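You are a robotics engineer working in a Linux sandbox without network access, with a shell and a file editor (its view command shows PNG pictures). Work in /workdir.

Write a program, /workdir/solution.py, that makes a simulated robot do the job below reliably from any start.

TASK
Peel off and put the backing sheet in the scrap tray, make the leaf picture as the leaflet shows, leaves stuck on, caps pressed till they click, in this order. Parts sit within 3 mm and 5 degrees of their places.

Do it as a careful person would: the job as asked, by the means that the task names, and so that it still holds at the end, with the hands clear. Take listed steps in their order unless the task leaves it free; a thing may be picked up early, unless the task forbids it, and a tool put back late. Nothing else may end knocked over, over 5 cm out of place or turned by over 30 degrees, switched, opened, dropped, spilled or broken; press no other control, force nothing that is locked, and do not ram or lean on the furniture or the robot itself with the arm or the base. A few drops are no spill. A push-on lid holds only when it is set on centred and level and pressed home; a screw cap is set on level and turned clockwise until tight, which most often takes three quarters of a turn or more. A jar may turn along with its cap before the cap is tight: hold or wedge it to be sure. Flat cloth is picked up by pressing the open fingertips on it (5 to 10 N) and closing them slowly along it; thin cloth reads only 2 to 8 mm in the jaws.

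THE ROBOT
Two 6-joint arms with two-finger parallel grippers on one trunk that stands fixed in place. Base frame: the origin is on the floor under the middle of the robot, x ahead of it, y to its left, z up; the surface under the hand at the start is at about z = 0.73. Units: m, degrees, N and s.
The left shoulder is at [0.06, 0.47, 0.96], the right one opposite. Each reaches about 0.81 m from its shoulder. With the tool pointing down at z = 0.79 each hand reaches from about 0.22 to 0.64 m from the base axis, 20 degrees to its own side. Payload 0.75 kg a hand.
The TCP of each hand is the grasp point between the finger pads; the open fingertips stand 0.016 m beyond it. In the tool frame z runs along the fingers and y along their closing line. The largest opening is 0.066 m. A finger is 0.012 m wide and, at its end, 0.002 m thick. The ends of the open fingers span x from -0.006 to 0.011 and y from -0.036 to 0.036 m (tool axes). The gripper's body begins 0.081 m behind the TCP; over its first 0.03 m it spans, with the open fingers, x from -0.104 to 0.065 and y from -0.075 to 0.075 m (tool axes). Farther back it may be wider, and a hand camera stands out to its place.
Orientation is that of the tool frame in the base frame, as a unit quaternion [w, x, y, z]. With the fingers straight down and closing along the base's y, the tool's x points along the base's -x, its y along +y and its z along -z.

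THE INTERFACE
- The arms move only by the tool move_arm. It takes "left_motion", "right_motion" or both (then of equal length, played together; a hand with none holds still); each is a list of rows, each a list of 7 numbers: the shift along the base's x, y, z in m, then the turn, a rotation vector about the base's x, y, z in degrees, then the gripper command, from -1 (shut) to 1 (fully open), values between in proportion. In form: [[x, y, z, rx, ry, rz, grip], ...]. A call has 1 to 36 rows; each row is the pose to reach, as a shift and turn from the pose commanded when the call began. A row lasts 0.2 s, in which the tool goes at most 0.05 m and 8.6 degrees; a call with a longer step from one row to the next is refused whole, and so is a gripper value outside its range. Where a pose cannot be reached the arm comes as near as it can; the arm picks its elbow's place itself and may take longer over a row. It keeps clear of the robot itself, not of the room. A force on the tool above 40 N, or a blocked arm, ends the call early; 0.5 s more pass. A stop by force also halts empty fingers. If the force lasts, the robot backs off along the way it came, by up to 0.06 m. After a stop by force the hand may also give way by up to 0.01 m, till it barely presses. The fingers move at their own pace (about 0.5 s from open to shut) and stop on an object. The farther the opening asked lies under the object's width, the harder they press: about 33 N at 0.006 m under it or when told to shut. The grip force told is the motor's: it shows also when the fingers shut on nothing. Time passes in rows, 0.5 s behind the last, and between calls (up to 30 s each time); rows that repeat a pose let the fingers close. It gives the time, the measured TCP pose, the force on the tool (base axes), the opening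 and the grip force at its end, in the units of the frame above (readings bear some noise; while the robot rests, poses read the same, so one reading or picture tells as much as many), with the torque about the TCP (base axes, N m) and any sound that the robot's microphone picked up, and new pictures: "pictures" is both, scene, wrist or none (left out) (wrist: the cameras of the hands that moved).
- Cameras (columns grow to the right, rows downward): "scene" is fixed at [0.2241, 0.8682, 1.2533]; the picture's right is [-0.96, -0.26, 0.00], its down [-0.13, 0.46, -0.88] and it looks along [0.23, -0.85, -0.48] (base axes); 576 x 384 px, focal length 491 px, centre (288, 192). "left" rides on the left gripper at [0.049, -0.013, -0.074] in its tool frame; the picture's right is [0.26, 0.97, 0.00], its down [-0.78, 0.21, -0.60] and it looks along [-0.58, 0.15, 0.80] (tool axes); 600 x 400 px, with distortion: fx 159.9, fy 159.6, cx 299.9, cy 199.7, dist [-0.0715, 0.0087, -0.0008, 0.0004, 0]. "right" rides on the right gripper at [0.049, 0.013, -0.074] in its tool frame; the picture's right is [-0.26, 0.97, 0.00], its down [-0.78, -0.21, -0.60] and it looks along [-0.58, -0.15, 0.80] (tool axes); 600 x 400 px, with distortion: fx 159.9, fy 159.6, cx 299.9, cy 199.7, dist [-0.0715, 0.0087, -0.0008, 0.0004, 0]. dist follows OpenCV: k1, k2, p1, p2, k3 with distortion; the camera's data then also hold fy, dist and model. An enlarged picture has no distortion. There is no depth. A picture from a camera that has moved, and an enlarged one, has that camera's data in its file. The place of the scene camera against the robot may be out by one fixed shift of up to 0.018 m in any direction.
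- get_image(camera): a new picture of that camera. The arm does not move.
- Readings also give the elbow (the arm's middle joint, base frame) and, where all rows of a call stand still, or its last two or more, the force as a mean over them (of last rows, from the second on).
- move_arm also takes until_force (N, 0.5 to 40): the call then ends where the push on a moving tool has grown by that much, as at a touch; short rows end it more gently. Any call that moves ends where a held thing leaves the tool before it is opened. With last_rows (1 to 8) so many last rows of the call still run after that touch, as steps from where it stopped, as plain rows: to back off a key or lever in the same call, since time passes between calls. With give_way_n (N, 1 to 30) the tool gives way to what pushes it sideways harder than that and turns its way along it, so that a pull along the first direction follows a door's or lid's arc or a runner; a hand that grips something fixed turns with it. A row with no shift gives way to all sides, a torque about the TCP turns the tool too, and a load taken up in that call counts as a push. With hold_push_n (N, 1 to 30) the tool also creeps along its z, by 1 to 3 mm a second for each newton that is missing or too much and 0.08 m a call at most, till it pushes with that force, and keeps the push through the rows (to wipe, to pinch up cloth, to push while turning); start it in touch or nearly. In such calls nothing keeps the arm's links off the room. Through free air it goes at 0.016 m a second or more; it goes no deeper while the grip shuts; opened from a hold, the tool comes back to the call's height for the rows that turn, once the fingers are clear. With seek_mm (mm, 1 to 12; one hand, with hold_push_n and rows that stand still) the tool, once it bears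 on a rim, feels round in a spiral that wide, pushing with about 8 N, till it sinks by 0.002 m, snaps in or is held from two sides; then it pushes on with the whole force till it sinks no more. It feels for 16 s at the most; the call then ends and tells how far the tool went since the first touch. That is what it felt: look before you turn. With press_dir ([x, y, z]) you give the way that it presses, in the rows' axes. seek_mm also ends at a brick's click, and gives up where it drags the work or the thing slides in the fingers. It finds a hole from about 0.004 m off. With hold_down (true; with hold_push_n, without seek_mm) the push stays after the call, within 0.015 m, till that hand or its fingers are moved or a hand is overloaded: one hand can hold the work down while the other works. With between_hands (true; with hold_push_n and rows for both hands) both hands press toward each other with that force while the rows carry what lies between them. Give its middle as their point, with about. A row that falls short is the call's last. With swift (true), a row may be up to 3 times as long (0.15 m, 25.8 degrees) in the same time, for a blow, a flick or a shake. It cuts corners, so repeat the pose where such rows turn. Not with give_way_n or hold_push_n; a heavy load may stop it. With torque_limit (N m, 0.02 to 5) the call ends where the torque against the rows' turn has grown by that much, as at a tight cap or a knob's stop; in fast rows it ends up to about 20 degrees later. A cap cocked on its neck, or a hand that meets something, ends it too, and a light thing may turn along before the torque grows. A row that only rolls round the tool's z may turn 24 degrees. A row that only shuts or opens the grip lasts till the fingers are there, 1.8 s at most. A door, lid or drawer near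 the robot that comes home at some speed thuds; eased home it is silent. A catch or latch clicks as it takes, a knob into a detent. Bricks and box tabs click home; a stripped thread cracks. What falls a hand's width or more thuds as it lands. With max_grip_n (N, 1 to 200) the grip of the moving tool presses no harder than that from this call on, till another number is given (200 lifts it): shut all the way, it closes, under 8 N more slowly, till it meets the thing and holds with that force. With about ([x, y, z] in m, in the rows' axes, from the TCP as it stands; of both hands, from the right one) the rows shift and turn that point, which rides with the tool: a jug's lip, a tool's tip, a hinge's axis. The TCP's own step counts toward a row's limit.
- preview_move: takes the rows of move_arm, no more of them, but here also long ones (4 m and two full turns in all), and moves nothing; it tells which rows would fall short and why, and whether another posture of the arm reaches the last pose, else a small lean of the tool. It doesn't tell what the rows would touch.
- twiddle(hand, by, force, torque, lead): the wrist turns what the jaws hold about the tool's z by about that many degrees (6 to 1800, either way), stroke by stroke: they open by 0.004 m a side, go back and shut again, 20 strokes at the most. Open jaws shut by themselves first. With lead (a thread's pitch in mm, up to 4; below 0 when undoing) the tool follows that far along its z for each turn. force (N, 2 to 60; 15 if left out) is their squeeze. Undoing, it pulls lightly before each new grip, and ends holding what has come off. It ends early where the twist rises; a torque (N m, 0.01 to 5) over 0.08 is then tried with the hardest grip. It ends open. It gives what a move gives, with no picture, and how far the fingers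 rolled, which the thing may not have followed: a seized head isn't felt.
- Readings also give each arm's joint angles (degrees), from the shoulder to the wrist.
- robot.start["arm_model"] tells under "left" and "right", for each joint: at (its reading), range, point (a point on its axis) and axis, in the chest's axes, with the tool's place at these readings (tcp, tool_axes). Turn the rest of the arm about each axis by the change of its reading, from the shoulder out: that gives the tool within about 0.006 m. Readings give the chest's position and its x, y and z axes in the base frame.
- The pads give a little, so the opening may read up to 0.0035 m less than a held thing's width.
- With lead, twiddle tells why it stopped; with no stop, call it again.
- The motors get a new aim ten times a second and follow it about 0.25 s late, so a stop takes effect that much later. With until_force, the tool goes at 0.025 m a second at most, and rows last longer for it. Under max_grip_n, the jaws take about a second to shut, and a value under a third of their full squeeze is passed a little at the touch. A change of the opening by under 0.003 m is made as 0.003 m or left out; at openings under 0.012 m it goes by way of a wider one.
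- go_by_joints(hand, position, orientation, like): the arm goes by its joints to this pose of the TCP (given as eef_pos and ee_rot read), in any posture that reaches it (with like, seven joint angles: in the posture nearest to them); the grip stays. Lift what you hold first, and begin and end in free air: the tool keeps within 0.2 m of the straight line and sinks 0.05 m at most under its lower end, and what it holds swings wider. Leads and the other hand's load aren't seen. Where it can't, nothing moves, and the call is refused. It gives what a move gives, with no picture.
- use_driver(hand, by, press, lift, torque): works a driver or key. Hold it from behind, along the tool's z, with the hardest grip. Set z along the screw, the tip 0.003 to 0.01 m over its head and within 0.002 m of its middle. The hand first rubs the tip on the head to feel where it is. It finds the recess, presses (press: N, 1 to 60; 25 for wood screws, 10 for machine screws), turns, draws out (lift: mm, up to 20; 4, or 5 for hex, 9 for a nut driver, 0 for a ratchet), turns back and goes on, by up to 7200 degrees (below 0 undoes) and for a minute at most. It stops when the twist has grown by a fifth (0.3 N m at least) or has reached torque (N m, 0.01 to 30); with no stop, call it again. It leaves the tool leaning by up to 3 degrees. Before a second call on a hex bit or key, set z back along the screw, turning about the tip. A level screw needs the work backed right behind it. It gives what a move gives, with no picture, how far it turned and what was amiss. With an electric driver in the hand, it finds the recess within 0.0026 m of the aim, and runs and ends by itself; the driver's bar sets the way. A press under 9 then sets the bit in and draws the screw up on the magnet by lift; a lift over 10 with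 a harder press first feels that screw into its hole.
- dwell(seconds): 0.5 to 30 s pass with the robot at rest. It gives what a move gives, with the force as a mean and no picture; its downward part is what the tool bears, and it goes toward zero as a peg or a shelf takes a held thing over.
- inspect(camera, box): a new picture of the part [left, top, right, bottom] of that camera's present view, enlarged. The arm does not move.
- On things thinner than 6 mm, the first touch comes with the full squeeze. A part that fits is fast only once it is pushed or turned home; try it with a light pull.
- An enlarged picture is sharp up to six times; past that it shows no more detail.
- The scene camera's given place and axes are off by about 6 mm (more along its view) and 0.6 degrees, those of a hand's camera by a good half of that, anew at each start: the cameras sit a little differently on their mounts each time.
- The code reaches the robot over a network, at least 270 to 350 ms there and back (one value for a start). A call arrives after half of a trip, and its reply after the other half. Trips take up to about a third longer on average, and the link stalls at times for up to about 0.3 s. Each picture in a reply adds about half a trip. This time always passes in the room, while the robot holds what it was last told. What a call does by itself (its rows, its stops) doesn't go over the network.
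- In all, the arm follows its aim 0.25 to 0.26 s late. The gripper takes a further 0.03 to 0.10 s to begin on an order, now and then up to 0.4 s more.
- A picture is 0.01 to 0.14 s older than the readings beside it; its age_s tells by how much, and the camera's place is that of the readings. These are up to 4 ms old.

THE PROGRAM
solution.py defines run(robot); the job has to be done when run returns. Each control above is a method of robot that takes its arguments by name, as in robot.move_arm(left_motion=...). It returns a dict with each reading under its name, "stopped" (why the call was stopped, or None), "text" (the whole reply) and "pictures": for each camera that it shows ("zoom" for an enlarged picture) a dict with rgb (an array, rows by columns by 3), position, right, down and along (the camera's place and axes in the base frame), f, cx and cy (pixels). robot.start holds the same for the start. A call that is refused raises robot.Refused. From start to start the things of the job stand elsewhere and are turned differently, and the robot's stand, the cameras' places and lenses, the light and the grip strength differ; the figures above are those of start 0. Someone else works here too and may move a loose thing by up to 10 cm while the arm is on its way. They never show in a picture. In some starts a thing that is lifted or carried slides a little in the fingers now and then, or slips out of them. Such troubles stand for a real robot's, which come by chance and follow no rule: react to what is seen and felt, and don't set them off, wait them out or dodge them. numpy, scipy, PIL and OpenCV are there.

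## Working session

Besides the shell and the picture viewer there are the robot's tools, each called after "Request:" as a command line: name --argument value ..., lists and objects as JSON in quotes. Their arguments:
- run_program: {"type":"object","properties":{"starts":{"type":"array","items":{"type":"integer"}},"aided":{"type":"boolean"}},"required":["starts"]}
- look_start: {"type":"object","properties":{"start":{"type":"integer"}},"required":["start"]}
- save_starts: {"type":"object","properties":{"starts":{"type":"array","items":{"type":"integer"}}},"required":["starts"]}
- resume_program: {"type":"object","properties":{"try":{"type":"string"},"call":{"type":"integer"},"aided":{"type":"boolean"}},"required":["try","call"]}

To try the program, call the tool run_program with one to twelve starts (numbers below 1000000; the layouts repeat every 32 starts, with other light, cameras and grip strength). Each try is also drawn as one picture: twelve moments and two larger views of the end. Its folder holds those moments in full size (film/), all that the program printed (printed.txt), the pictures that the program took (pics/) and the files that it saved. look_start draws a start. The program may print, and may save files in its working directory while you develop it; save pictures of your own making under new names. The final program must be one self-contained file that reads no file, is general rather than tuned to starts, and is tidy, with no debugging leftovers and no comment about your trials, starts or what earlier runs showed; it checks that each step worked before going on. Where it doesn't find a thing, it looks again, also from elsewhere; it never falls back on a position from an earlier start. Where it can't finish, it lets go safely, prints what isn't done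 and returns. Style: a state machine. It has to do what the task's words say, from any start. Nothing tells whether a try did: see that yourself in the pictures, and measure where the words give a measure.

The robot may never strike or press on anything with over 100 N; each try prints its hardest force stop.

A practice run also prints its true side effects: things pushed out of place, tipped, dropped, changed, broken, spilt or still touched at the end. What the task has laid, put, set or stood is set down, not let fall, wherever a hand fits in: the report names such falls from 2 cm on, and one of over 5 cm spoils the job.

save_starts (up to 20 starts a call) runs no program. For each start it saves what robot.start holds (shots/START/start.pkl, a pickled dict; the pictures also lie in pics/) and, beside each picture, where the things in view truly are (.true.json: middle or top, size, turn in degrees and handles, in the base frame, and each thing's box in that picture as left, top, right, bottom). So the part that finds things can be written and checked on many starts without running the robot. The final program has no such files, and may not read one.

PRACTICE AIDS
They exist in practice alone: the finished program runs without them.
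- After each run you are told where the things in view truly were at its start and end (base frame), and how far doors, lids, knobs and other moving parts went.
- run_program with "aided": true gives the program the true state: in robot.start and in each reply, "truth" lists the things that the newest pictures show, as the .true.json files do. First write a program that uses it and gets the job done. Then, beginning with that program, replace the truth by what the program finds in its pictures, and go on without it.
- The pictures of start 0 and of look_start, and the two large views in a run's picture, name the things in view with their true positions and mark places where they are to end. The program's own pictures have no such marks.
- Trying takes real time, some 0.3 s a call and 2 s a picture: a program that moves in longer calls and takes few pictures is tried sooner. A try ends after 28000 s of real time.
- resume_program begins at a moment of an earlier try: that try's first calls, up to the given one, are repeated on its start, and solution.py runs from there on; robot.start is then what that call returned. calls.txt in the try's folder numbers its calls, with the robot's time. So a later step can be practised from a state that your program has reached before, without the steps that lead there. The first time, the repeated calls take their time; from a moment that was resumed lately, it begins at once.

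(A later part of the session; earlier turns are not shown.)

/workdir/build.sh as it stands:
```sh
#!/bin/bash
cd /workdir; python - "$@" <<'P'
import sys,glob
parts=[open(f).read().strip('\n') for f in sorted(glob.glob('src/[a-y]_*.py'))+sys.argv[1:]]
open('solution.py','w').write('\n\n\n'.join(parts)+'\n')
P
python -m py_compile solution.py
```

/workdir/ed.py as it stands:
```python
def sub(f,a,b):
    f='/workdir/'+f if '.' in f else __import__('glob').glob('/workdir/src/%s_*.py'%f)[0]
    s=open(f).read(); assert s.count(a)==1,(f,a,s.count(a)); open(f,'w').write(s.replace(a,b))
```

```bash
cd /workdir; cat src/i_job.py; cat dbg.py; cat t2.py
```

```text
# ---------------------------------------------------------------- the job

PATIENCE = 11


class State(Enum):
    SURVEY = auto()
    PEEL = auto()
    LEAVES = auto()
    FRAME = auto()
    CAPS = auto()
    CENTRE = auto()
    CHECK = auto()
    END = auto()


class Job:
    """The state machine. Each state does one piece of work, checks it, and names the next state."""

    def __init__(self, robot):
        self.worker = Worker(robot)
        self.scene, self.planner = self.worker.scene, self.worker.planner
        self.state, self.tries = State.SURVEY, Counter()
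        self.peeled, self.capped, self.faults = False, {}, []

    def run(self):
        steps = {State.SURVEY: self.survey, State.PEEL: self.peel, State.LEAVES: self.lay_leaf,
                 State.FRAME: self.lay_frame, State.CAPS: self.press_cap, State.CENTRE: self.centre_panel,
                 State.CHECK: self.check}
        while self.state is not State.END:
            try:
                self.state = steps[self.state]()
            except Setback as setback:
                print(f"Setback: {setback}")
                self.state = self.recover()
        self.safely(self.worker.park)
        print(f"Not done: {', '.join(self.left_to_do())}." if self.left_to_do() else "The leaf picture is finished.")

    def recover(self):
        """Backs off and tries again; now and then, after a new look at everything."""
        stage = (self.state, len(self.left_to_do()))
        self.tries[stage] += 1
        self.safely(self.worker.back_off)
        if self.tries[stage] > PATIENCE:
            tidy_up = self.scene.frame.base and self.state not in (State.CENTRE, State.CHECK)
            return State.CENTRE if tidy_up else State.END
        return State.SURVEY if self.tries[stage] % 4 == 0 else self.state

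    @staticmethod
    def safely(action):
        for _ in range(3):
            try:
                return action()
            except Setback as setback:
                print(f"Setback: {setback}")

    def left_to_do(self):
        scene = self.scene
        parts = [scene.sheet] * (not self.peeled) + scene.loose([*scene.leaves, scene.frame, *scene.caps])
        return [part.name for part in parts] + self.faults

    def survey(self):
        worker, scene = self.worker, self.scene
        large, leaves, caps = map(scene.loose, ([scene.tray, scene.frame], scene.leaves, scene.caps))
        for part in large + leaves + caps:
            scene.forget(part)
        for hand in worker.hands:
            hand.located = False
        worker.use(worker.right)
        for part in large:
            scene.find(worker.right, part, worker.right.wide, scene.mat.pose.p, 0.36)
        worker.sweep(large + leaves + caps, worker.regions(NEAR_REGIONS))
        for part in large + leaves:
            worker.require(part)
        return State.PEEL

    def peel(self):
        worker, scene, planner = self.worker, self.scene, self.planner
        sheet, tray = scene.sheet, scene.tray
        if self.peeled:
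            return State.LEAVES
        worker.require(tray)
        worker.require(sheet)
        prising = partial(self._tab_costs, least=min(15 + 5 * self.tries[sheet], 30) * DEG)
        if sheet.base:
            worker.slide(planner.best_slide([lambda panels: prising(panels).min(-1), *self._layings()]))
        costs = prising(sheet.pose)
        worker.pick(sheet, Way(worker.right, sheet.holds[costs.argmin()], sheet.pose, None, costs.min()))
        self.tries[sheet] += 1
        hand = worker.hand
        scene.panel.loosen(lying(0.003, 2 * DEG))
        hand.move(hand.pose.raised(0.03))
        floor = Pose.flat(tray.pose.p - UP * tray.depth, wrap(tray.pose.yaw, tray.symmetry))
        tool = floor @ sheet.holds[self._tab_costs(floor).argmin()]
        hand.move(tool.raised(0.036))
        if not sheet.bluer_beside(scene.look(hand)[0]) or tray.match < 0.2:
            scene.forget(tray)
            raise Setback("the tray doesn't show under the backing sheet")
        hand.move(tool.raised(0.008))
        hand.settle(tool.raised(0.005), across=0.002, height=0.002, angle=2 * DEG)
        for gap in (0.004, 0.008, 0.012):
            hand.open_to(gap)
        worker.let_go()
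        sheet.pose = floor
        wide = worker.view(floor.p, 0.24, 15 * DEG)[0]
        if not (scene.find(worker.hand, tray, wide, floor.p, 0.15) and scene.find(worker.hand, sheet, wide, floor.p, 0.15)
                and tray.contains(sheet.pose(CORNERS * sheet.half)).all()):
            raise Setback("the backing sheet isn't in the tray")
        sheet.pose = sheet.nearest_to(floor)
        self.peeled = True
        return State.LEAVES

    def _tab_costs(self, poses, least=0.0):
        """The costs of the holds that lean at least this far off the tab. The tray stands by the right hand."""
        sheet = self.scene.sheet
        strain = self.worker.right.strain(poses[..., None] @ sheet.holds)
        return Planner.cost(sheet, strain, 0) + IMPOSSIBLE * (sheet.leans - sheet.leans[0] < least - 1e-6)

    def lay_leaf(self):
        worker, scene, planner = self.worker, self.scene, self.planner
        leaves = scene.loose(scene.leaves)
        if not leaves:
            return State.FRAME
        leaf = leaves[0]
        worker.require(leaf)
        worker.slide(planner.best_slide(self._layings()))
        worker.set_down(worker.fetch(leaf, scene.panel, leaf.place))
        self.tries[leaf] += 1
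        self._check_leaf(leaf)
        self._stick(leaf)
        self._check_leaf(leaf)
        leaf.put(leaf.pose, leaf.spread, scene.panel)
        return State.LEAVES

    def _layings(self):
        scene = self.scene
        return [partial(self.planner.laying, part) for part in scene.loose([*scene.leaves, scene.frame])
                if part in scene.known]

    def misplacement(self, part):
        """How far the part is from its place on the panel, as a share of the 3 mm and 5 degrees allowed."""
        place = self.scene.panel.pose @ part.place
        miss = part.nearest_to(place) - place
        return max(length(miss[:2]) / 0.003, length(miss[3:]) / (5 * DEG))

    def _check_leaf(self, leaf):
        scene = self.scene
        scene.note(leaf, leaf.pose.levelled(scene.panel.top + leaf.thick), lying(0.0015, 3 * DEG))
        self.worker.look_at_panel(leaf.surroundings())
        if leaf.match < 0.3:
            scene.forget(leaf)
            raise Setback(f"the {leaf.name} doesn't show at its place")
        if self.misplacement(leaf) > min(0.4 + 0.12 * self.tries[leaf], 0.9):
            raise Setback(f"the {leaf.name} lies off its place")

    def _stick(self, leaf):
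        """Presses the leaf onto the glue with the shut fingertips."""
        hand = self.worker.hand
        hand.open_to(0)
        top = pads_at(leaf.pose.p, heading_of(hand.pose), tilt_of(hand.pose), 0.0001)
        hand.move(top.raised(0.005))
        hand.settle(top.raised(0.003), across=0.002, height=0.0015, angle=3 * DEG)
        hand.press(top.raised(-0.0005), FINGER_TIP, 12)
        hand.link.call("dwell", seconds=1.5)
        hand.relax()
        hand.move(top.raised(0.025))
        hand.open_to(OPENING)

    def lay_frame(self):
        worker, scene, frame = self.worker, self.scene, self.scene.frame
        if frame.base:
            return State.CAPS
        worker.require(frame)
        worker.slide(self.planner.best_slide(self._layings()))
        target = worker.fetch(frame, scene.panel, frame.place)
        hand = worker.hand
        worker.look_at_held(target)
        hand.move(worker.over(target, Pin.height + 0.005))
        worker.thread(target, Pin.height)
        worker.let_go()
        hand.open_to(OPENING)
        scene.note(frame, target.pose, spread_of(0.001, 1 * DEG), scene.panel)
        scene.look(hand, frame.surroundings())
        miss = frame.pose - target.pose
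        if frame.match < 0.35 or np.abs(miss[:3]).max() > 0.0025 or length(miss[3:]) > 2 * DEG:
            scene.forget(frame)
            frame.put(frame.pose, spread_of())
            raise Setback("the frame doesn't sit on the panel")
        frame.put(frame.pose.levelled(target.pose.p[2]), lying(0.0004, 0.3 * DEG), scene.panel)
        return State.CAPS

    def press_cap(self):
        worker, scene, planner = self.worker, self.scene, self.planner
        if not scene.loose(scene.caps):
            return State.CENTRE
        if not any(cap in scene.known for cap in scene.loose(scene.caps)):
            worker.require(scene.loose(scene.caps)[0])
        caps = [cap for cap in scene.loose(scene.caps) if cap in scene.known]
        for cap in caps:
            if cap.pose.lean > 15 * DEG:
                self.tries[cap] += 1
                if self.tries[cap] > PATIENCE:
                    raise Setback("a cap won't stand upright")
                worker.shift(cap, planner.righting(cap))
                return State.CAPS
        cap, pin, slide = planner.next_cap(caps, [pin for pin in scene.pins if pin not in self.capped])
        worker.slide(slide)
        target = worker.fetch(cap, pin, pin.seat)
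        hand, depth = worker.hand, Pin.height - Frame.thick
        hand.move(worker.over(target, depth + 0.005).shifted(0.012 * along(heading_of(hand.pose))))
        worker.look_at_panel(pin.surroundings(0.012))
        hand.move(worker.over(target, depth + 0.005))
        clicks = worker.link.clicks
        seated = worker.thread(target, depth)
        for force in (18, 26, 33):
            if worker.link.clicks == clicks and hand.miss(seated, hand.hold.p)[2] < 0.0027:
                hand.press(seated, hand.hold.p, force)
        if worker.link.clicks == clicks:
            raise Setback("the cap doesn't click")
        scene.panel.loosen(lying(0.002, 1 * DEG))
        worker.let_go()
        scene.note(cap, target.pose, lying(0.0003, 0), scene.panel)
        self.capped[pin] = cap
        worker.look_at_panel(cap.surroundings(0.012))
        return State.CAPS

    def centre_panel(self):
        """Slides the finished picture back to the middle of the mat."""
        worker, scene = self.worker, self.scene
        middle = scene.mat.pose.raised(scene.panel.thick)
        worker.view(scene.mat.pose.p, 0.24, 20 * DEG, scene.mat.surroundings())
        self.tries[scene.panel] += 1
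        miss = scene.panel.pose(CORNERS * PIN_AT) - middle(CORNERS * PIN_AT)
        if length(miss).max() < 0.001 + 0.0003 * self.tries[scene.panel] or self.tries[scene.panel] > 4:
            return State.CHECK
        worker.slide(self.planner.best_slide([partial(self.planner.drag, scene.frame, goal=middle)]))
        worker.drag(scene.frame, middle, exactly=True)
        return State.CENTRE

    def check(self):
        """Measures the finished picture; what lies under the pressed caps can only be reported."""
        self.worker.look_at_panel(self.scene.panel.surroundings())
        self.faults = [f"{part.name} at its place" for part in (*self.scene.leaves, self.scene.frame)
                       if self.misplacement(part) > 1]
        return State.END


def run(robot):
    Job(robot).run()
# ======== dev helpers
import pickle, time, traceback, builtins
np.set_printoptions(precision=1, suppress=True, linewidth=220)
G = dict(job=None, n=0, calls=0, truth={})
def pr(*a): builtins.print(*a, file=open('out.txt', 'a'))
def print(*a): builtins.print(*a); pr('!!', *a)
def tw(x): return np.r_[x[:3] * 1e3, x[3:] / DEG]
def things(r):
    T = r.get('truth') or []; return T.get('things', T) if isinstance(T, dict) else T
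_call0 = Link.call
def _call1(self, control, **a):
    r = _call0(self, control, **a); G['calls'] += 1; G['t'] = r.get('time_s', G.get('t'))
    extra = [l[:200] for l in r['text'].split('\n') if l.startswith(('heard', 'stopped')) or 'out of reach' in l]
    if extra: pr('   REPLY', G['calls'], G['t'], extra)
    if things(r): G['truth'] = things(r)
    return r
Link.call = _call1
def keep(view, bodies):
    G['n'] += 1
    d = dict(rgb=cv2.imencode('.jpg', view.colour[..., :3].astype(np.uint8), [1, 97, cv2.IMWRITE_JPEG_SAMPLING_FACTOR, cv2.IMWRITE_JPEG_SAMPLING_FACTOR_444])[1], focal=view.focal, centre=view.centre, dist=view.dist, p=view.pose.p, R=view.pose.R, hidden=cv2.imencode('.png', view.hidden)[1].ravel(),
             bodies=[(b.name, b.pose.p, b.pose.R, b.base is not None) for b in bodies])
    pickle.dump((G['n'] - 1, d, [b.edges_in(view, bodies).points.astype(np.float32) for b in bodies]), open('views.pkl', 'ab'))
    return G['n'] - 1
_look0 = Scene.look
def _look1(self, hand, *a):
    p0 = hand.pose; views = _look0(self, hand, *a); B = self.known + ([hand.held] if hand.held else [])
    if hand.held: hand.held.pose = hand.pose @ hand.hold
    for v in views: n = keep(v, B)
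    pr('      look', n, hand.side[0], tw(hand.pose - p0), ' '.join('%s%.2f/%d' % (b.name[:3], b.match, b.in_sight) for b in B if b.in_sight > 25 or b is hand.held or b.name == 'pin' and b.in_sight), ('H%s' % tw(hand.hold - G['hold'])) if hand.held and 'hold' in G else '')
    return views
Scene.look = _look1
def rel(S, pose): p = S.mat.pose.inverse() @ pose; return '%s y%.0f l%.0f' % ((p.p * 1e3).round(), p.yaw / DEG, p.lean / DEG)
_find0 = Scene.find
def _find1(self, hand, part, *a):
    t0 = time.time(); ok = _find0(self, hand, part, *a)
    pr('    find' if ok else '      nofind', part.name, ('%.2f/%d %s' % (part.match, part.in_sight, rel(self, part.pose))) if ok else '', '%.1fs' % (time.time() - t0))
    return ok
Scene.find = _find1
_fit0 = fit_edges
def fit_edges(views, bodies, *a, **k):
    r = _fit0(views, bodies, *a, **k)
    if bodies and type(bodies[0]) is Body: G['cal'] = (views[0], bodies[0])
    return r
_cal0 = Hand.calibrate
def _cal1(self):
    m0 = self.mount; ok = _cal0(self); pr('    calib %.2f' % G['cal'][1].match, keep(G['cal'][0], []), tw(self.mount - self._read_pose().inverse() @ self.wide.told)); return ok
Hand.calibrate = _cal1
def logged(cls, name, fmt=lambda *a: ''):
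    f0 = getattr(cls, name)
    def f1(self, *a, **k):
        pr(('' if cls is Job else '  ') + name.upper(), 'c%d' % G['calls'], 't%s' % G.get('t'), fmt(self, *a)); return f0(self, *a, **k)
    setattr(cls, name, f1)
for n in ('survey', 'peel', 'lay_leaf', 'lay_frame', 'press_cap', 'centre_panel', 'check'): logged(Job, n)
def wfmt(w, part, way):
    t = way.start @ way.tool; g = (way.goal or way.start) @ way.tool
    return '%s %s cost %.2f tilt %.0f>%.0f head %.0f>%.0f to %s' % (part.name, way.hand.side, way.cost, tilt_of(t) / DEG, tilt_of(g) / DEG, heading_of(t) / DEG, heading_of(g) / DEG, rel(w.scene, way.goal or way.start))
logged(Worker, 'reach_for', wfmt); logged(Worker, 'back_off')
_slide0 = Worker.drag
def _slide1(self, handle, goal, **k):
    G['dragging'] = goal
    try: _slide0(self, handle, goal, **k)
    finally: G['dragging'] = G['loud'] = None
    pr('  SLID', tw(self.scene.panel.pose - goal), now('foil'))
_open0 = Hand.open_to
def _open1(self, gap):
    S = G['job'].scene; d = G.get('dragging') and (gap == 0 or self.opening == 0); p0 = self.pose
    if d: pr('      before fingers', gap, 'believed', tw(S.panel.pose - G['dragging']), 'hand', p0.p * 1e3, now('foil'))
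    _open0(self, gap)
    if d: pr('      after fingers', tw(self.pose - p0), self.gap, now('foil'))
Hand.open_to = _open1
Worker.drag = _slide1
_pick0 = Worker.pick
def _pick1(self, part, way):
    _pick0(self, part, way); G['hold'] = self.hand.hold; pr('    picked gap', self.hand.gap, tw(self.hand.hold - way.tool.inverse()))
Worker.pick = _pick1
_sink0 = Worker._sink
def _sink1(self, goal, *a):
    h = self.hand; m0 = -h.miss(goal, h.hold.p); c = G['calls']; ok = _sink0(self, goal, *a); pr('    sink', G['calls'] - c, tw(m0), tw(-h.miss(goal, h.hold.p))); return ok
Worker._sink = _sink1
_press0 = Hand.press
def _press1(self, goal, point, force):
    r = _press0(self, goal, point, force); pr('     press', force, tw(-self.miss(goal, point)), self.reading('contact_force')); return r
Hand.press = _press1
def now(*names):
    if not things(G['robot'].start): return ''
    r = G['job'].worker.link.call('get_image', camera='scene')
    return ' '.join('%s%s/%.0f/%d' % (t['name'][:4], (np.array(t['centre']) * 1e3), t['yaw'] + 90, t['tilt']) for t in things(r) if 'centre' in t and any(n in t['name'] for n in names))
_mis0 = Job.misplacement
def _mis1(self, part):
    m = _mis0(self, part); place = self.scene.panel.pose @ part.place; pr('    placed', part.name, '%.2f' % m, tw(part.nearest_to(place) - place)[[0, 1, 5]]); return m
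Job.misplacement = _mis1
_nudge0 = Hand.nudge
def _nudge1(self, goal, point, weights, trust=0.35):
    j0, s0 = self.joints, self.sag; r = _nudge0(self, goal, point, weights, trust)
    line = '        nudge miss %s want %s got %s sag %s F %s' % (tw(self.miss(goal, point)), np.round((self.aim - s0 - j0) / DEG * 10), np.round((self.joints - j0) / DEG * 10), np.round(self.sag / DEG * 10), self.reading('contact_force'))
    G.setdefault('nudges', []).append(line)
    if G.get('loud'): pr(line)
    return r
Hand.nudge = _nudge1
_settle0 = Hand.settle
def _settle1(self, goal, point=FINGER_TIP, *a, **k):
    G['nudges'] = ['        start %s joints %s' % (tw(self.miss(goal, point)), self.joints / DEG)]
    try: return _settle0(self, goal, point, *a, **k)
    finally:
        if len(G['nudges']) > 12: pr('      SLOW settle\n' + '\n'.join(G['nudges']))
Hand.settle = _settle1
class Saver(pickle.Pickler):
    def persistent_id(self, o):
        if o is G['robot']: return 'ROBOT'
        if isinstance(o, type) and globals().get(o.__name__) is o and o.__module__ == Job.__module__: return o.__name__
        if isinstance(o, State): return 'State.' + o.name
        if isinstance(o, np.ndarray) and o.size > 200000: return 'NONE'
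class Loader(pickle.Unpickler):
    def persistent_load(self, name): return G['robot'] if name == 'ROBOT' else None if name == 'NONE' else eval(name)
def saving(name):
    f0 = getattr(Job, name)
    def f1(self):
        import gzip
        with gzip.open('state_%04d.pkl' % G['calls'], 'wb', 1) as f: Saver(f).dump(self)
        return f0(self)
    setattr(Job, name, f1)
for n in ('peel', 'lay_leaf', 'lay_frame', 'press_cap', 'centre_panel'): saving(n)
def run(robot):
    G['robot'] = robot; t0 = time.time()
    if globals().get('RESUME'):
        import gzip
        job = Loader(gzip.open('/workdir/runs/%s/state_%04d.pkl' % RESUME)).load(); G['calls'] = RESUME[1]
        for h in job.worker.hands: h.mount = getattr(h.mount, 'pose', h.mount)
        job.faults = []; job.scene.failed_reaches = getattr(job.scene, 'failed_reaches', []); pr('resumed', job.worker.link.readings['time_s'], robot.start['time_s']); job.worker.link.readings.update(robot.start)
    else: job = Job(robot)
    G['job'] = job
    try: job.run()
    except Exception: pr(traceback.format_exc())
    pr('END t', G.get('t'), 'calls', G['calls'], 'real %.0f' % (time.time() - t0), 'cpu %.0f' % time.process_time())
from lab import *
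import sys
class Fake:
    class Refused(Exception): pass
    def __init__(s,n): s.start=pickle.load(open(f'shots/{n}/start.pkl','rb'))
def d(way): t=way.start@way.tool; return '%s%.0f/%.2f'%(way.hand.side[0],tilt_of(t)/DEG,way.cost)
for n in map(int,sys.argv[1:]):
    th={}
    for c in ['scene','left','right']:
        for t in json.load(open(f'shots/{n}/pics/000_{c}.true.json'))['things']:
            if 'centre' in t: th[(t['name'],tuple(t['centre']))]=t
    T=lambda k:[t for (m,c),t in th.items() if k in m]
    b=T('work board')[0]['centre']; P=Pose((b[0]+.06,b[1],MAT_Z)); t0=time.time()
    J=Job(Fake(n)); S=J.scene; L=J.planner; z=spread_of()
    S.note(S.mat,P,z); [p.put(P@p.place,z) for p in (S.board,S.stands)]; S.note(S.panel,P.raised(.006),z)
    for pin in S.pins: S.note(pin,S.panel.pose@pin.place,z,S.panel)
    S.note(S.sheet,S.panel.pose,z,S.panel)
    S.note(S.tray,Pose((*T('tray')[0]['centre'][:2],.759)),z); S.note(S.frame,Pose((*T('frame')[0]['centre'][:2],.747)),z)
    for leaf,y,yaw in zip(S.leaves,(.045,.135,-.135,-.045),(-12,15,8,-20)): S.note(leaf,Pose.flat(P((-.17,y,.013)),yaw*DEG),z)
    for cap,t in zip(S.caps,T('cap')): S.note(cap,Pose(t['centre'],turn(-LEFT*t['tilt']*DEG)),z)
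    out=[]
    def slide(s):
        if s.legs: S.panel.pose=s.panel; out.append('S'*len(s.legs)+'L%s'%((s.panel.p-P.p)[:2]*1e3).round().astype(int))
    slide(L.best_slide([lambda p:J._tab_costs(p).min(-1),*J._layings()])); c=J._tab_costs(S.sheet.pose); out.append('peel%.0f/%.2f'%(S.sheet.leans[c.argmin()]/DEG,c.min()))
    c=J._tab_costs(S.tray.pose.raised(-.016)); out.append('%.0f'%(S.sheet.leans[c.argmin()]/DEG)); S.note(S.sheet,S.tray.pose.raised(-.016),z)
    def fetch(part,goal):
        w=L.way(part,goal)
        if w.cost>DETOUR+.2 and part.half<.05:
            stop,c=L.relay(part,goal)
            if c<w.cost: out.append('R:'+d(L.way(part,stop))); part.pose=stop; w=L.way(part,goal)
        out.append(d(w)); S.note(part,goal,z,S.panel)
    for leaf in S.leaves:
        slide(L.best_slide(J._layings())); fetch(leaf,S.panel.pose@leaf.place)
    out.append('|'); slide(L.best_slide(J._layings())); fetch(S.frame,S.panel.pose@S.frame.place); out.append('|'); pins=list(S.pins)
    for cap in S.caps:
        for k in range(3):
            if cap.pose.lean>.2:
                w=L.righting(cap); out.append('UP:%s>%.0f'%(d(w),w.goal.lean/DEG)); cap.pose=Pose(w.goal.p,np.eye(3) if w.goal.lean<.6 else turn(UP*bearing(w.goal.R[:,2]))@turn(LEFT*np.pi/2)); cap.pose=cap.pose.raised(.7455-cap.pose.p[2])
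    while pins:
        cap,pin,s=L.next_cap(S.loose(S.caps),pins); slide(s); pins.remove(pin); fetch(cap,pin.pose@pin.seat)
    slide(L.best_slide([lambda p:L.drag(S.frame,p,P.raised(.006))])); out.append('back '+d(L.way(S.frame,P.raised(.014),True)))
    print(n,P.p[:2],' '.join(out),'%.0fs'%(time.time()-t0),flush=True)
```

```bash
cd /workdir; cp -r src old/src_ctx10; python - <<'P'
from ed import sub
sub('d', "costs += 0.25 * (np.abs(offsets) > 0.006)", "costs += 0.4 * (np.abs(offsets) > 0.006)")
P
cat lab.py | head -30; cat c19.py; ./build.sh dbg.py; python t2.py 4 8 9 12 13 28
```

```text
import glob,pickle,json,time
for _f in sorted(glob.glob('/workdir/src/[a-y]_*.py')): exec(compile(open(_f).read(),_f,'exec'))
from PIL import Image
np.set_printoptions(precision=2,suppress=True,linewidth=200)
COL=[(255,0,255),(0,255,0),(255,255,0),(0,255,255),(255,0,0)]*9
def dots(im,view,pts):
    for p,col in zip(pts,COL):
        uv=view.project(p)
        for u in uv[view.shows(uv)]: cv2.circle(im,(int(u[0]*8+.5),int(u[1]*8+.5)),6,col,-1,cv2.LINE_AA,3)
    return im
def rgb(v): return np.ascontiguousarray(v.colour[...,:3].astype(np.uint8))
def show(view,bodies=()): return dots(rgb(view),view,[b.edges_in(view,bodies).points for b in bodies])
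def sheet(ims,cols=3,out='/tmp/m.png',scale=1):
    ims=[cv2.resize(i,None,fx=scale,fy=scale,interpolation=cv2.INTER_AREA) if scale!=1 else i for i in ims]
    h=max(i.shape[0] for i in ims); w=max(i.shape[1] for i in ims); M=np.zeros((h*-(-len(ims)//cols),w*cols,3),np.uint8)
    for k,i in enumerate(ims): M[k//cols*h:,k%cols*w:][:i.shape[0],:i.shape[1]]=i
    Image.fromarray(M).save(out)
def tw(x): return np.r_[x[:3]*1e3,x[3:]/DEG]
def loadview(rec):
    tag,d,pts=rec
    im=d['rgb'] if d['rgb'].ndim==3 else cv2.imdecode(d['rgb'],1)
    v=View(dict(rgb=im,f=1,cx=0,cy=0,right=[1,0,0],down=[0,1,0],along=[0,0,1],position=[0,0,0]))
    v.focal,v.centre,v.dist=d['focal'],d['centre'],d['dist']; v.pose=Pose(d['p'],d['R'])
    h=d['hidden']; v.hidden=cv2.imdecode(h,0) if h[1]==80 else np.unpackbits(h)[:v.size.prod()].reshape(v.size[::-1]); v.tag=tag; v.pts=pts; v.d=d; return v
def records(run):
    out=[]; f=open(run+'/views.pkl','rb')
    while True:
        try: r=pickle.load(f)
        except EOFError: return out
        out+= r if isinstance(r,list) else [r]
from lab import *
S=Scene(); ims=[]
for leaf in S.leaves:
    P,H,C=leaf._firm_lines(); im=np.full((700,700,3),255,np.uint8); k=9500
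    px=lambda p:(int(350+p[0]*k),int(350-p[1]*k))
    cv2.polylines(im,[np.array([px(p) for p in leaf.polygon])],True,(0,0,0),2)
    e=polygon_edges(leaf.polygon,0.0002); print(leaf.name)
    for j,(p,h,c) in enumerate(zip(P,H,C)):
        ax=turn(UP*h); q=(e.points-p)@ax; on=np.abs(q[:,0])<.0047; lo,hi=q[on,1].argmin(),q[on,1].argmax(); a,b=q[on][lo],q[on][hi]
        col=tuple(int(x) for x in cv2.cvtColor(np.uint8([[[j*17%180,255,200]]]),cv2.COLOR_HSV2RGB)[0,0])
        for t in (a,b): cv2.line(im,px(p+ax@[-.0047,t[1],0]),px(p+ax@[.0047,t[1],0]),col,2)
        cv2.line(im,px(p+ax@[0,a[1],0]),px(p+ax@[0,b[1],0]),col,1); cv2.putText(im,'%d'%round(h/DEG),px(p+ax@[0,b[1]+.002,0]),0,.5,col,2)
        print('   h%4.0f cost %.2f width %.1f touch x %.1f %.1f  off %.1f'%(h/DEG,c,(b[1]-a[1])*1e3,a[0]*1e3,b[0]*1e3,(p@ax)[0]*1e3))
    cv2.putText(im,leaf.name,(5,20),0,.7,(0,0,0),2); ims.append(im)
sheet(ims,2)
4 [0.51 0.07] peel22/0.63 -10 SL[-40  40] l6/0.08 l24/0.25 l18/0.18 l0/0.05 | l0/0.03 | UP:l-30/0.10>108 UP:l-30/0.10>18 UP:r-6/0.15>64 UP:r42/0.11>18 l6/0.04 l-12/0.11 r-18/0.23 SL[-60 -40] r30/0.27 back l18/0.19 10s
8 [ 0.56 -0.03] SL[-40 -40] peel-5/0.16 -10 r36/0.89 r36/0.60 r24/0.23 r6/0.08 | SSL[-50  50] l24/0.55 | l0/0.00 r6/0.04 l36/0.33 r36/0.58 SL[-40   0] back r36/0.79 4s
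9 [ 0.56 -0.03] SL[-40 -40] peel-5/0.16 -10 r36/0.89 r36/0.60 r24/0.23 r6/0.08 | SSL[-50  50] l24/0.55 | l0/0.04 r0/0.07 l36/0.32 r36/0.60 SL[-40   0] back r36/0.79 4s
12 [0.46 0.07] peel12/0.46 -10 SL[-40  40] l0/0.05 l6/0.11 l12/0.19 l0/0.05 | l0/0.03 | UP:r-18/0.89>22 l-6/0.05 r-6/0.14 l-30/0.36 SL[-60 -40] r18/0.16 back l6/0.08 6s
13 [ 0.56 -0.03] SL[-40 -40] peel-5/0.16 -10 r36/0.89 r36/0.60 r24/0.23 r6/0.08 | SSL[-50  50] l24/0.55 | r0/0.07 l12/0.18 l30/0.35 r36/0.57 SL[-40   0] back r36/0.79 4s
28 [ 0.46 -0.03] SL[-40 -40] peel-10/0.06 -10 r18/0.30 r24/0.36 r6/0.08 r0/0.05 | l30/0.52 | UP:r-30/0.46>108 UP:r-30/0.46>18 l0/0.01 r0/0.04 r-18/0.11 l-30/0.52 back r24/0.21 7s
```

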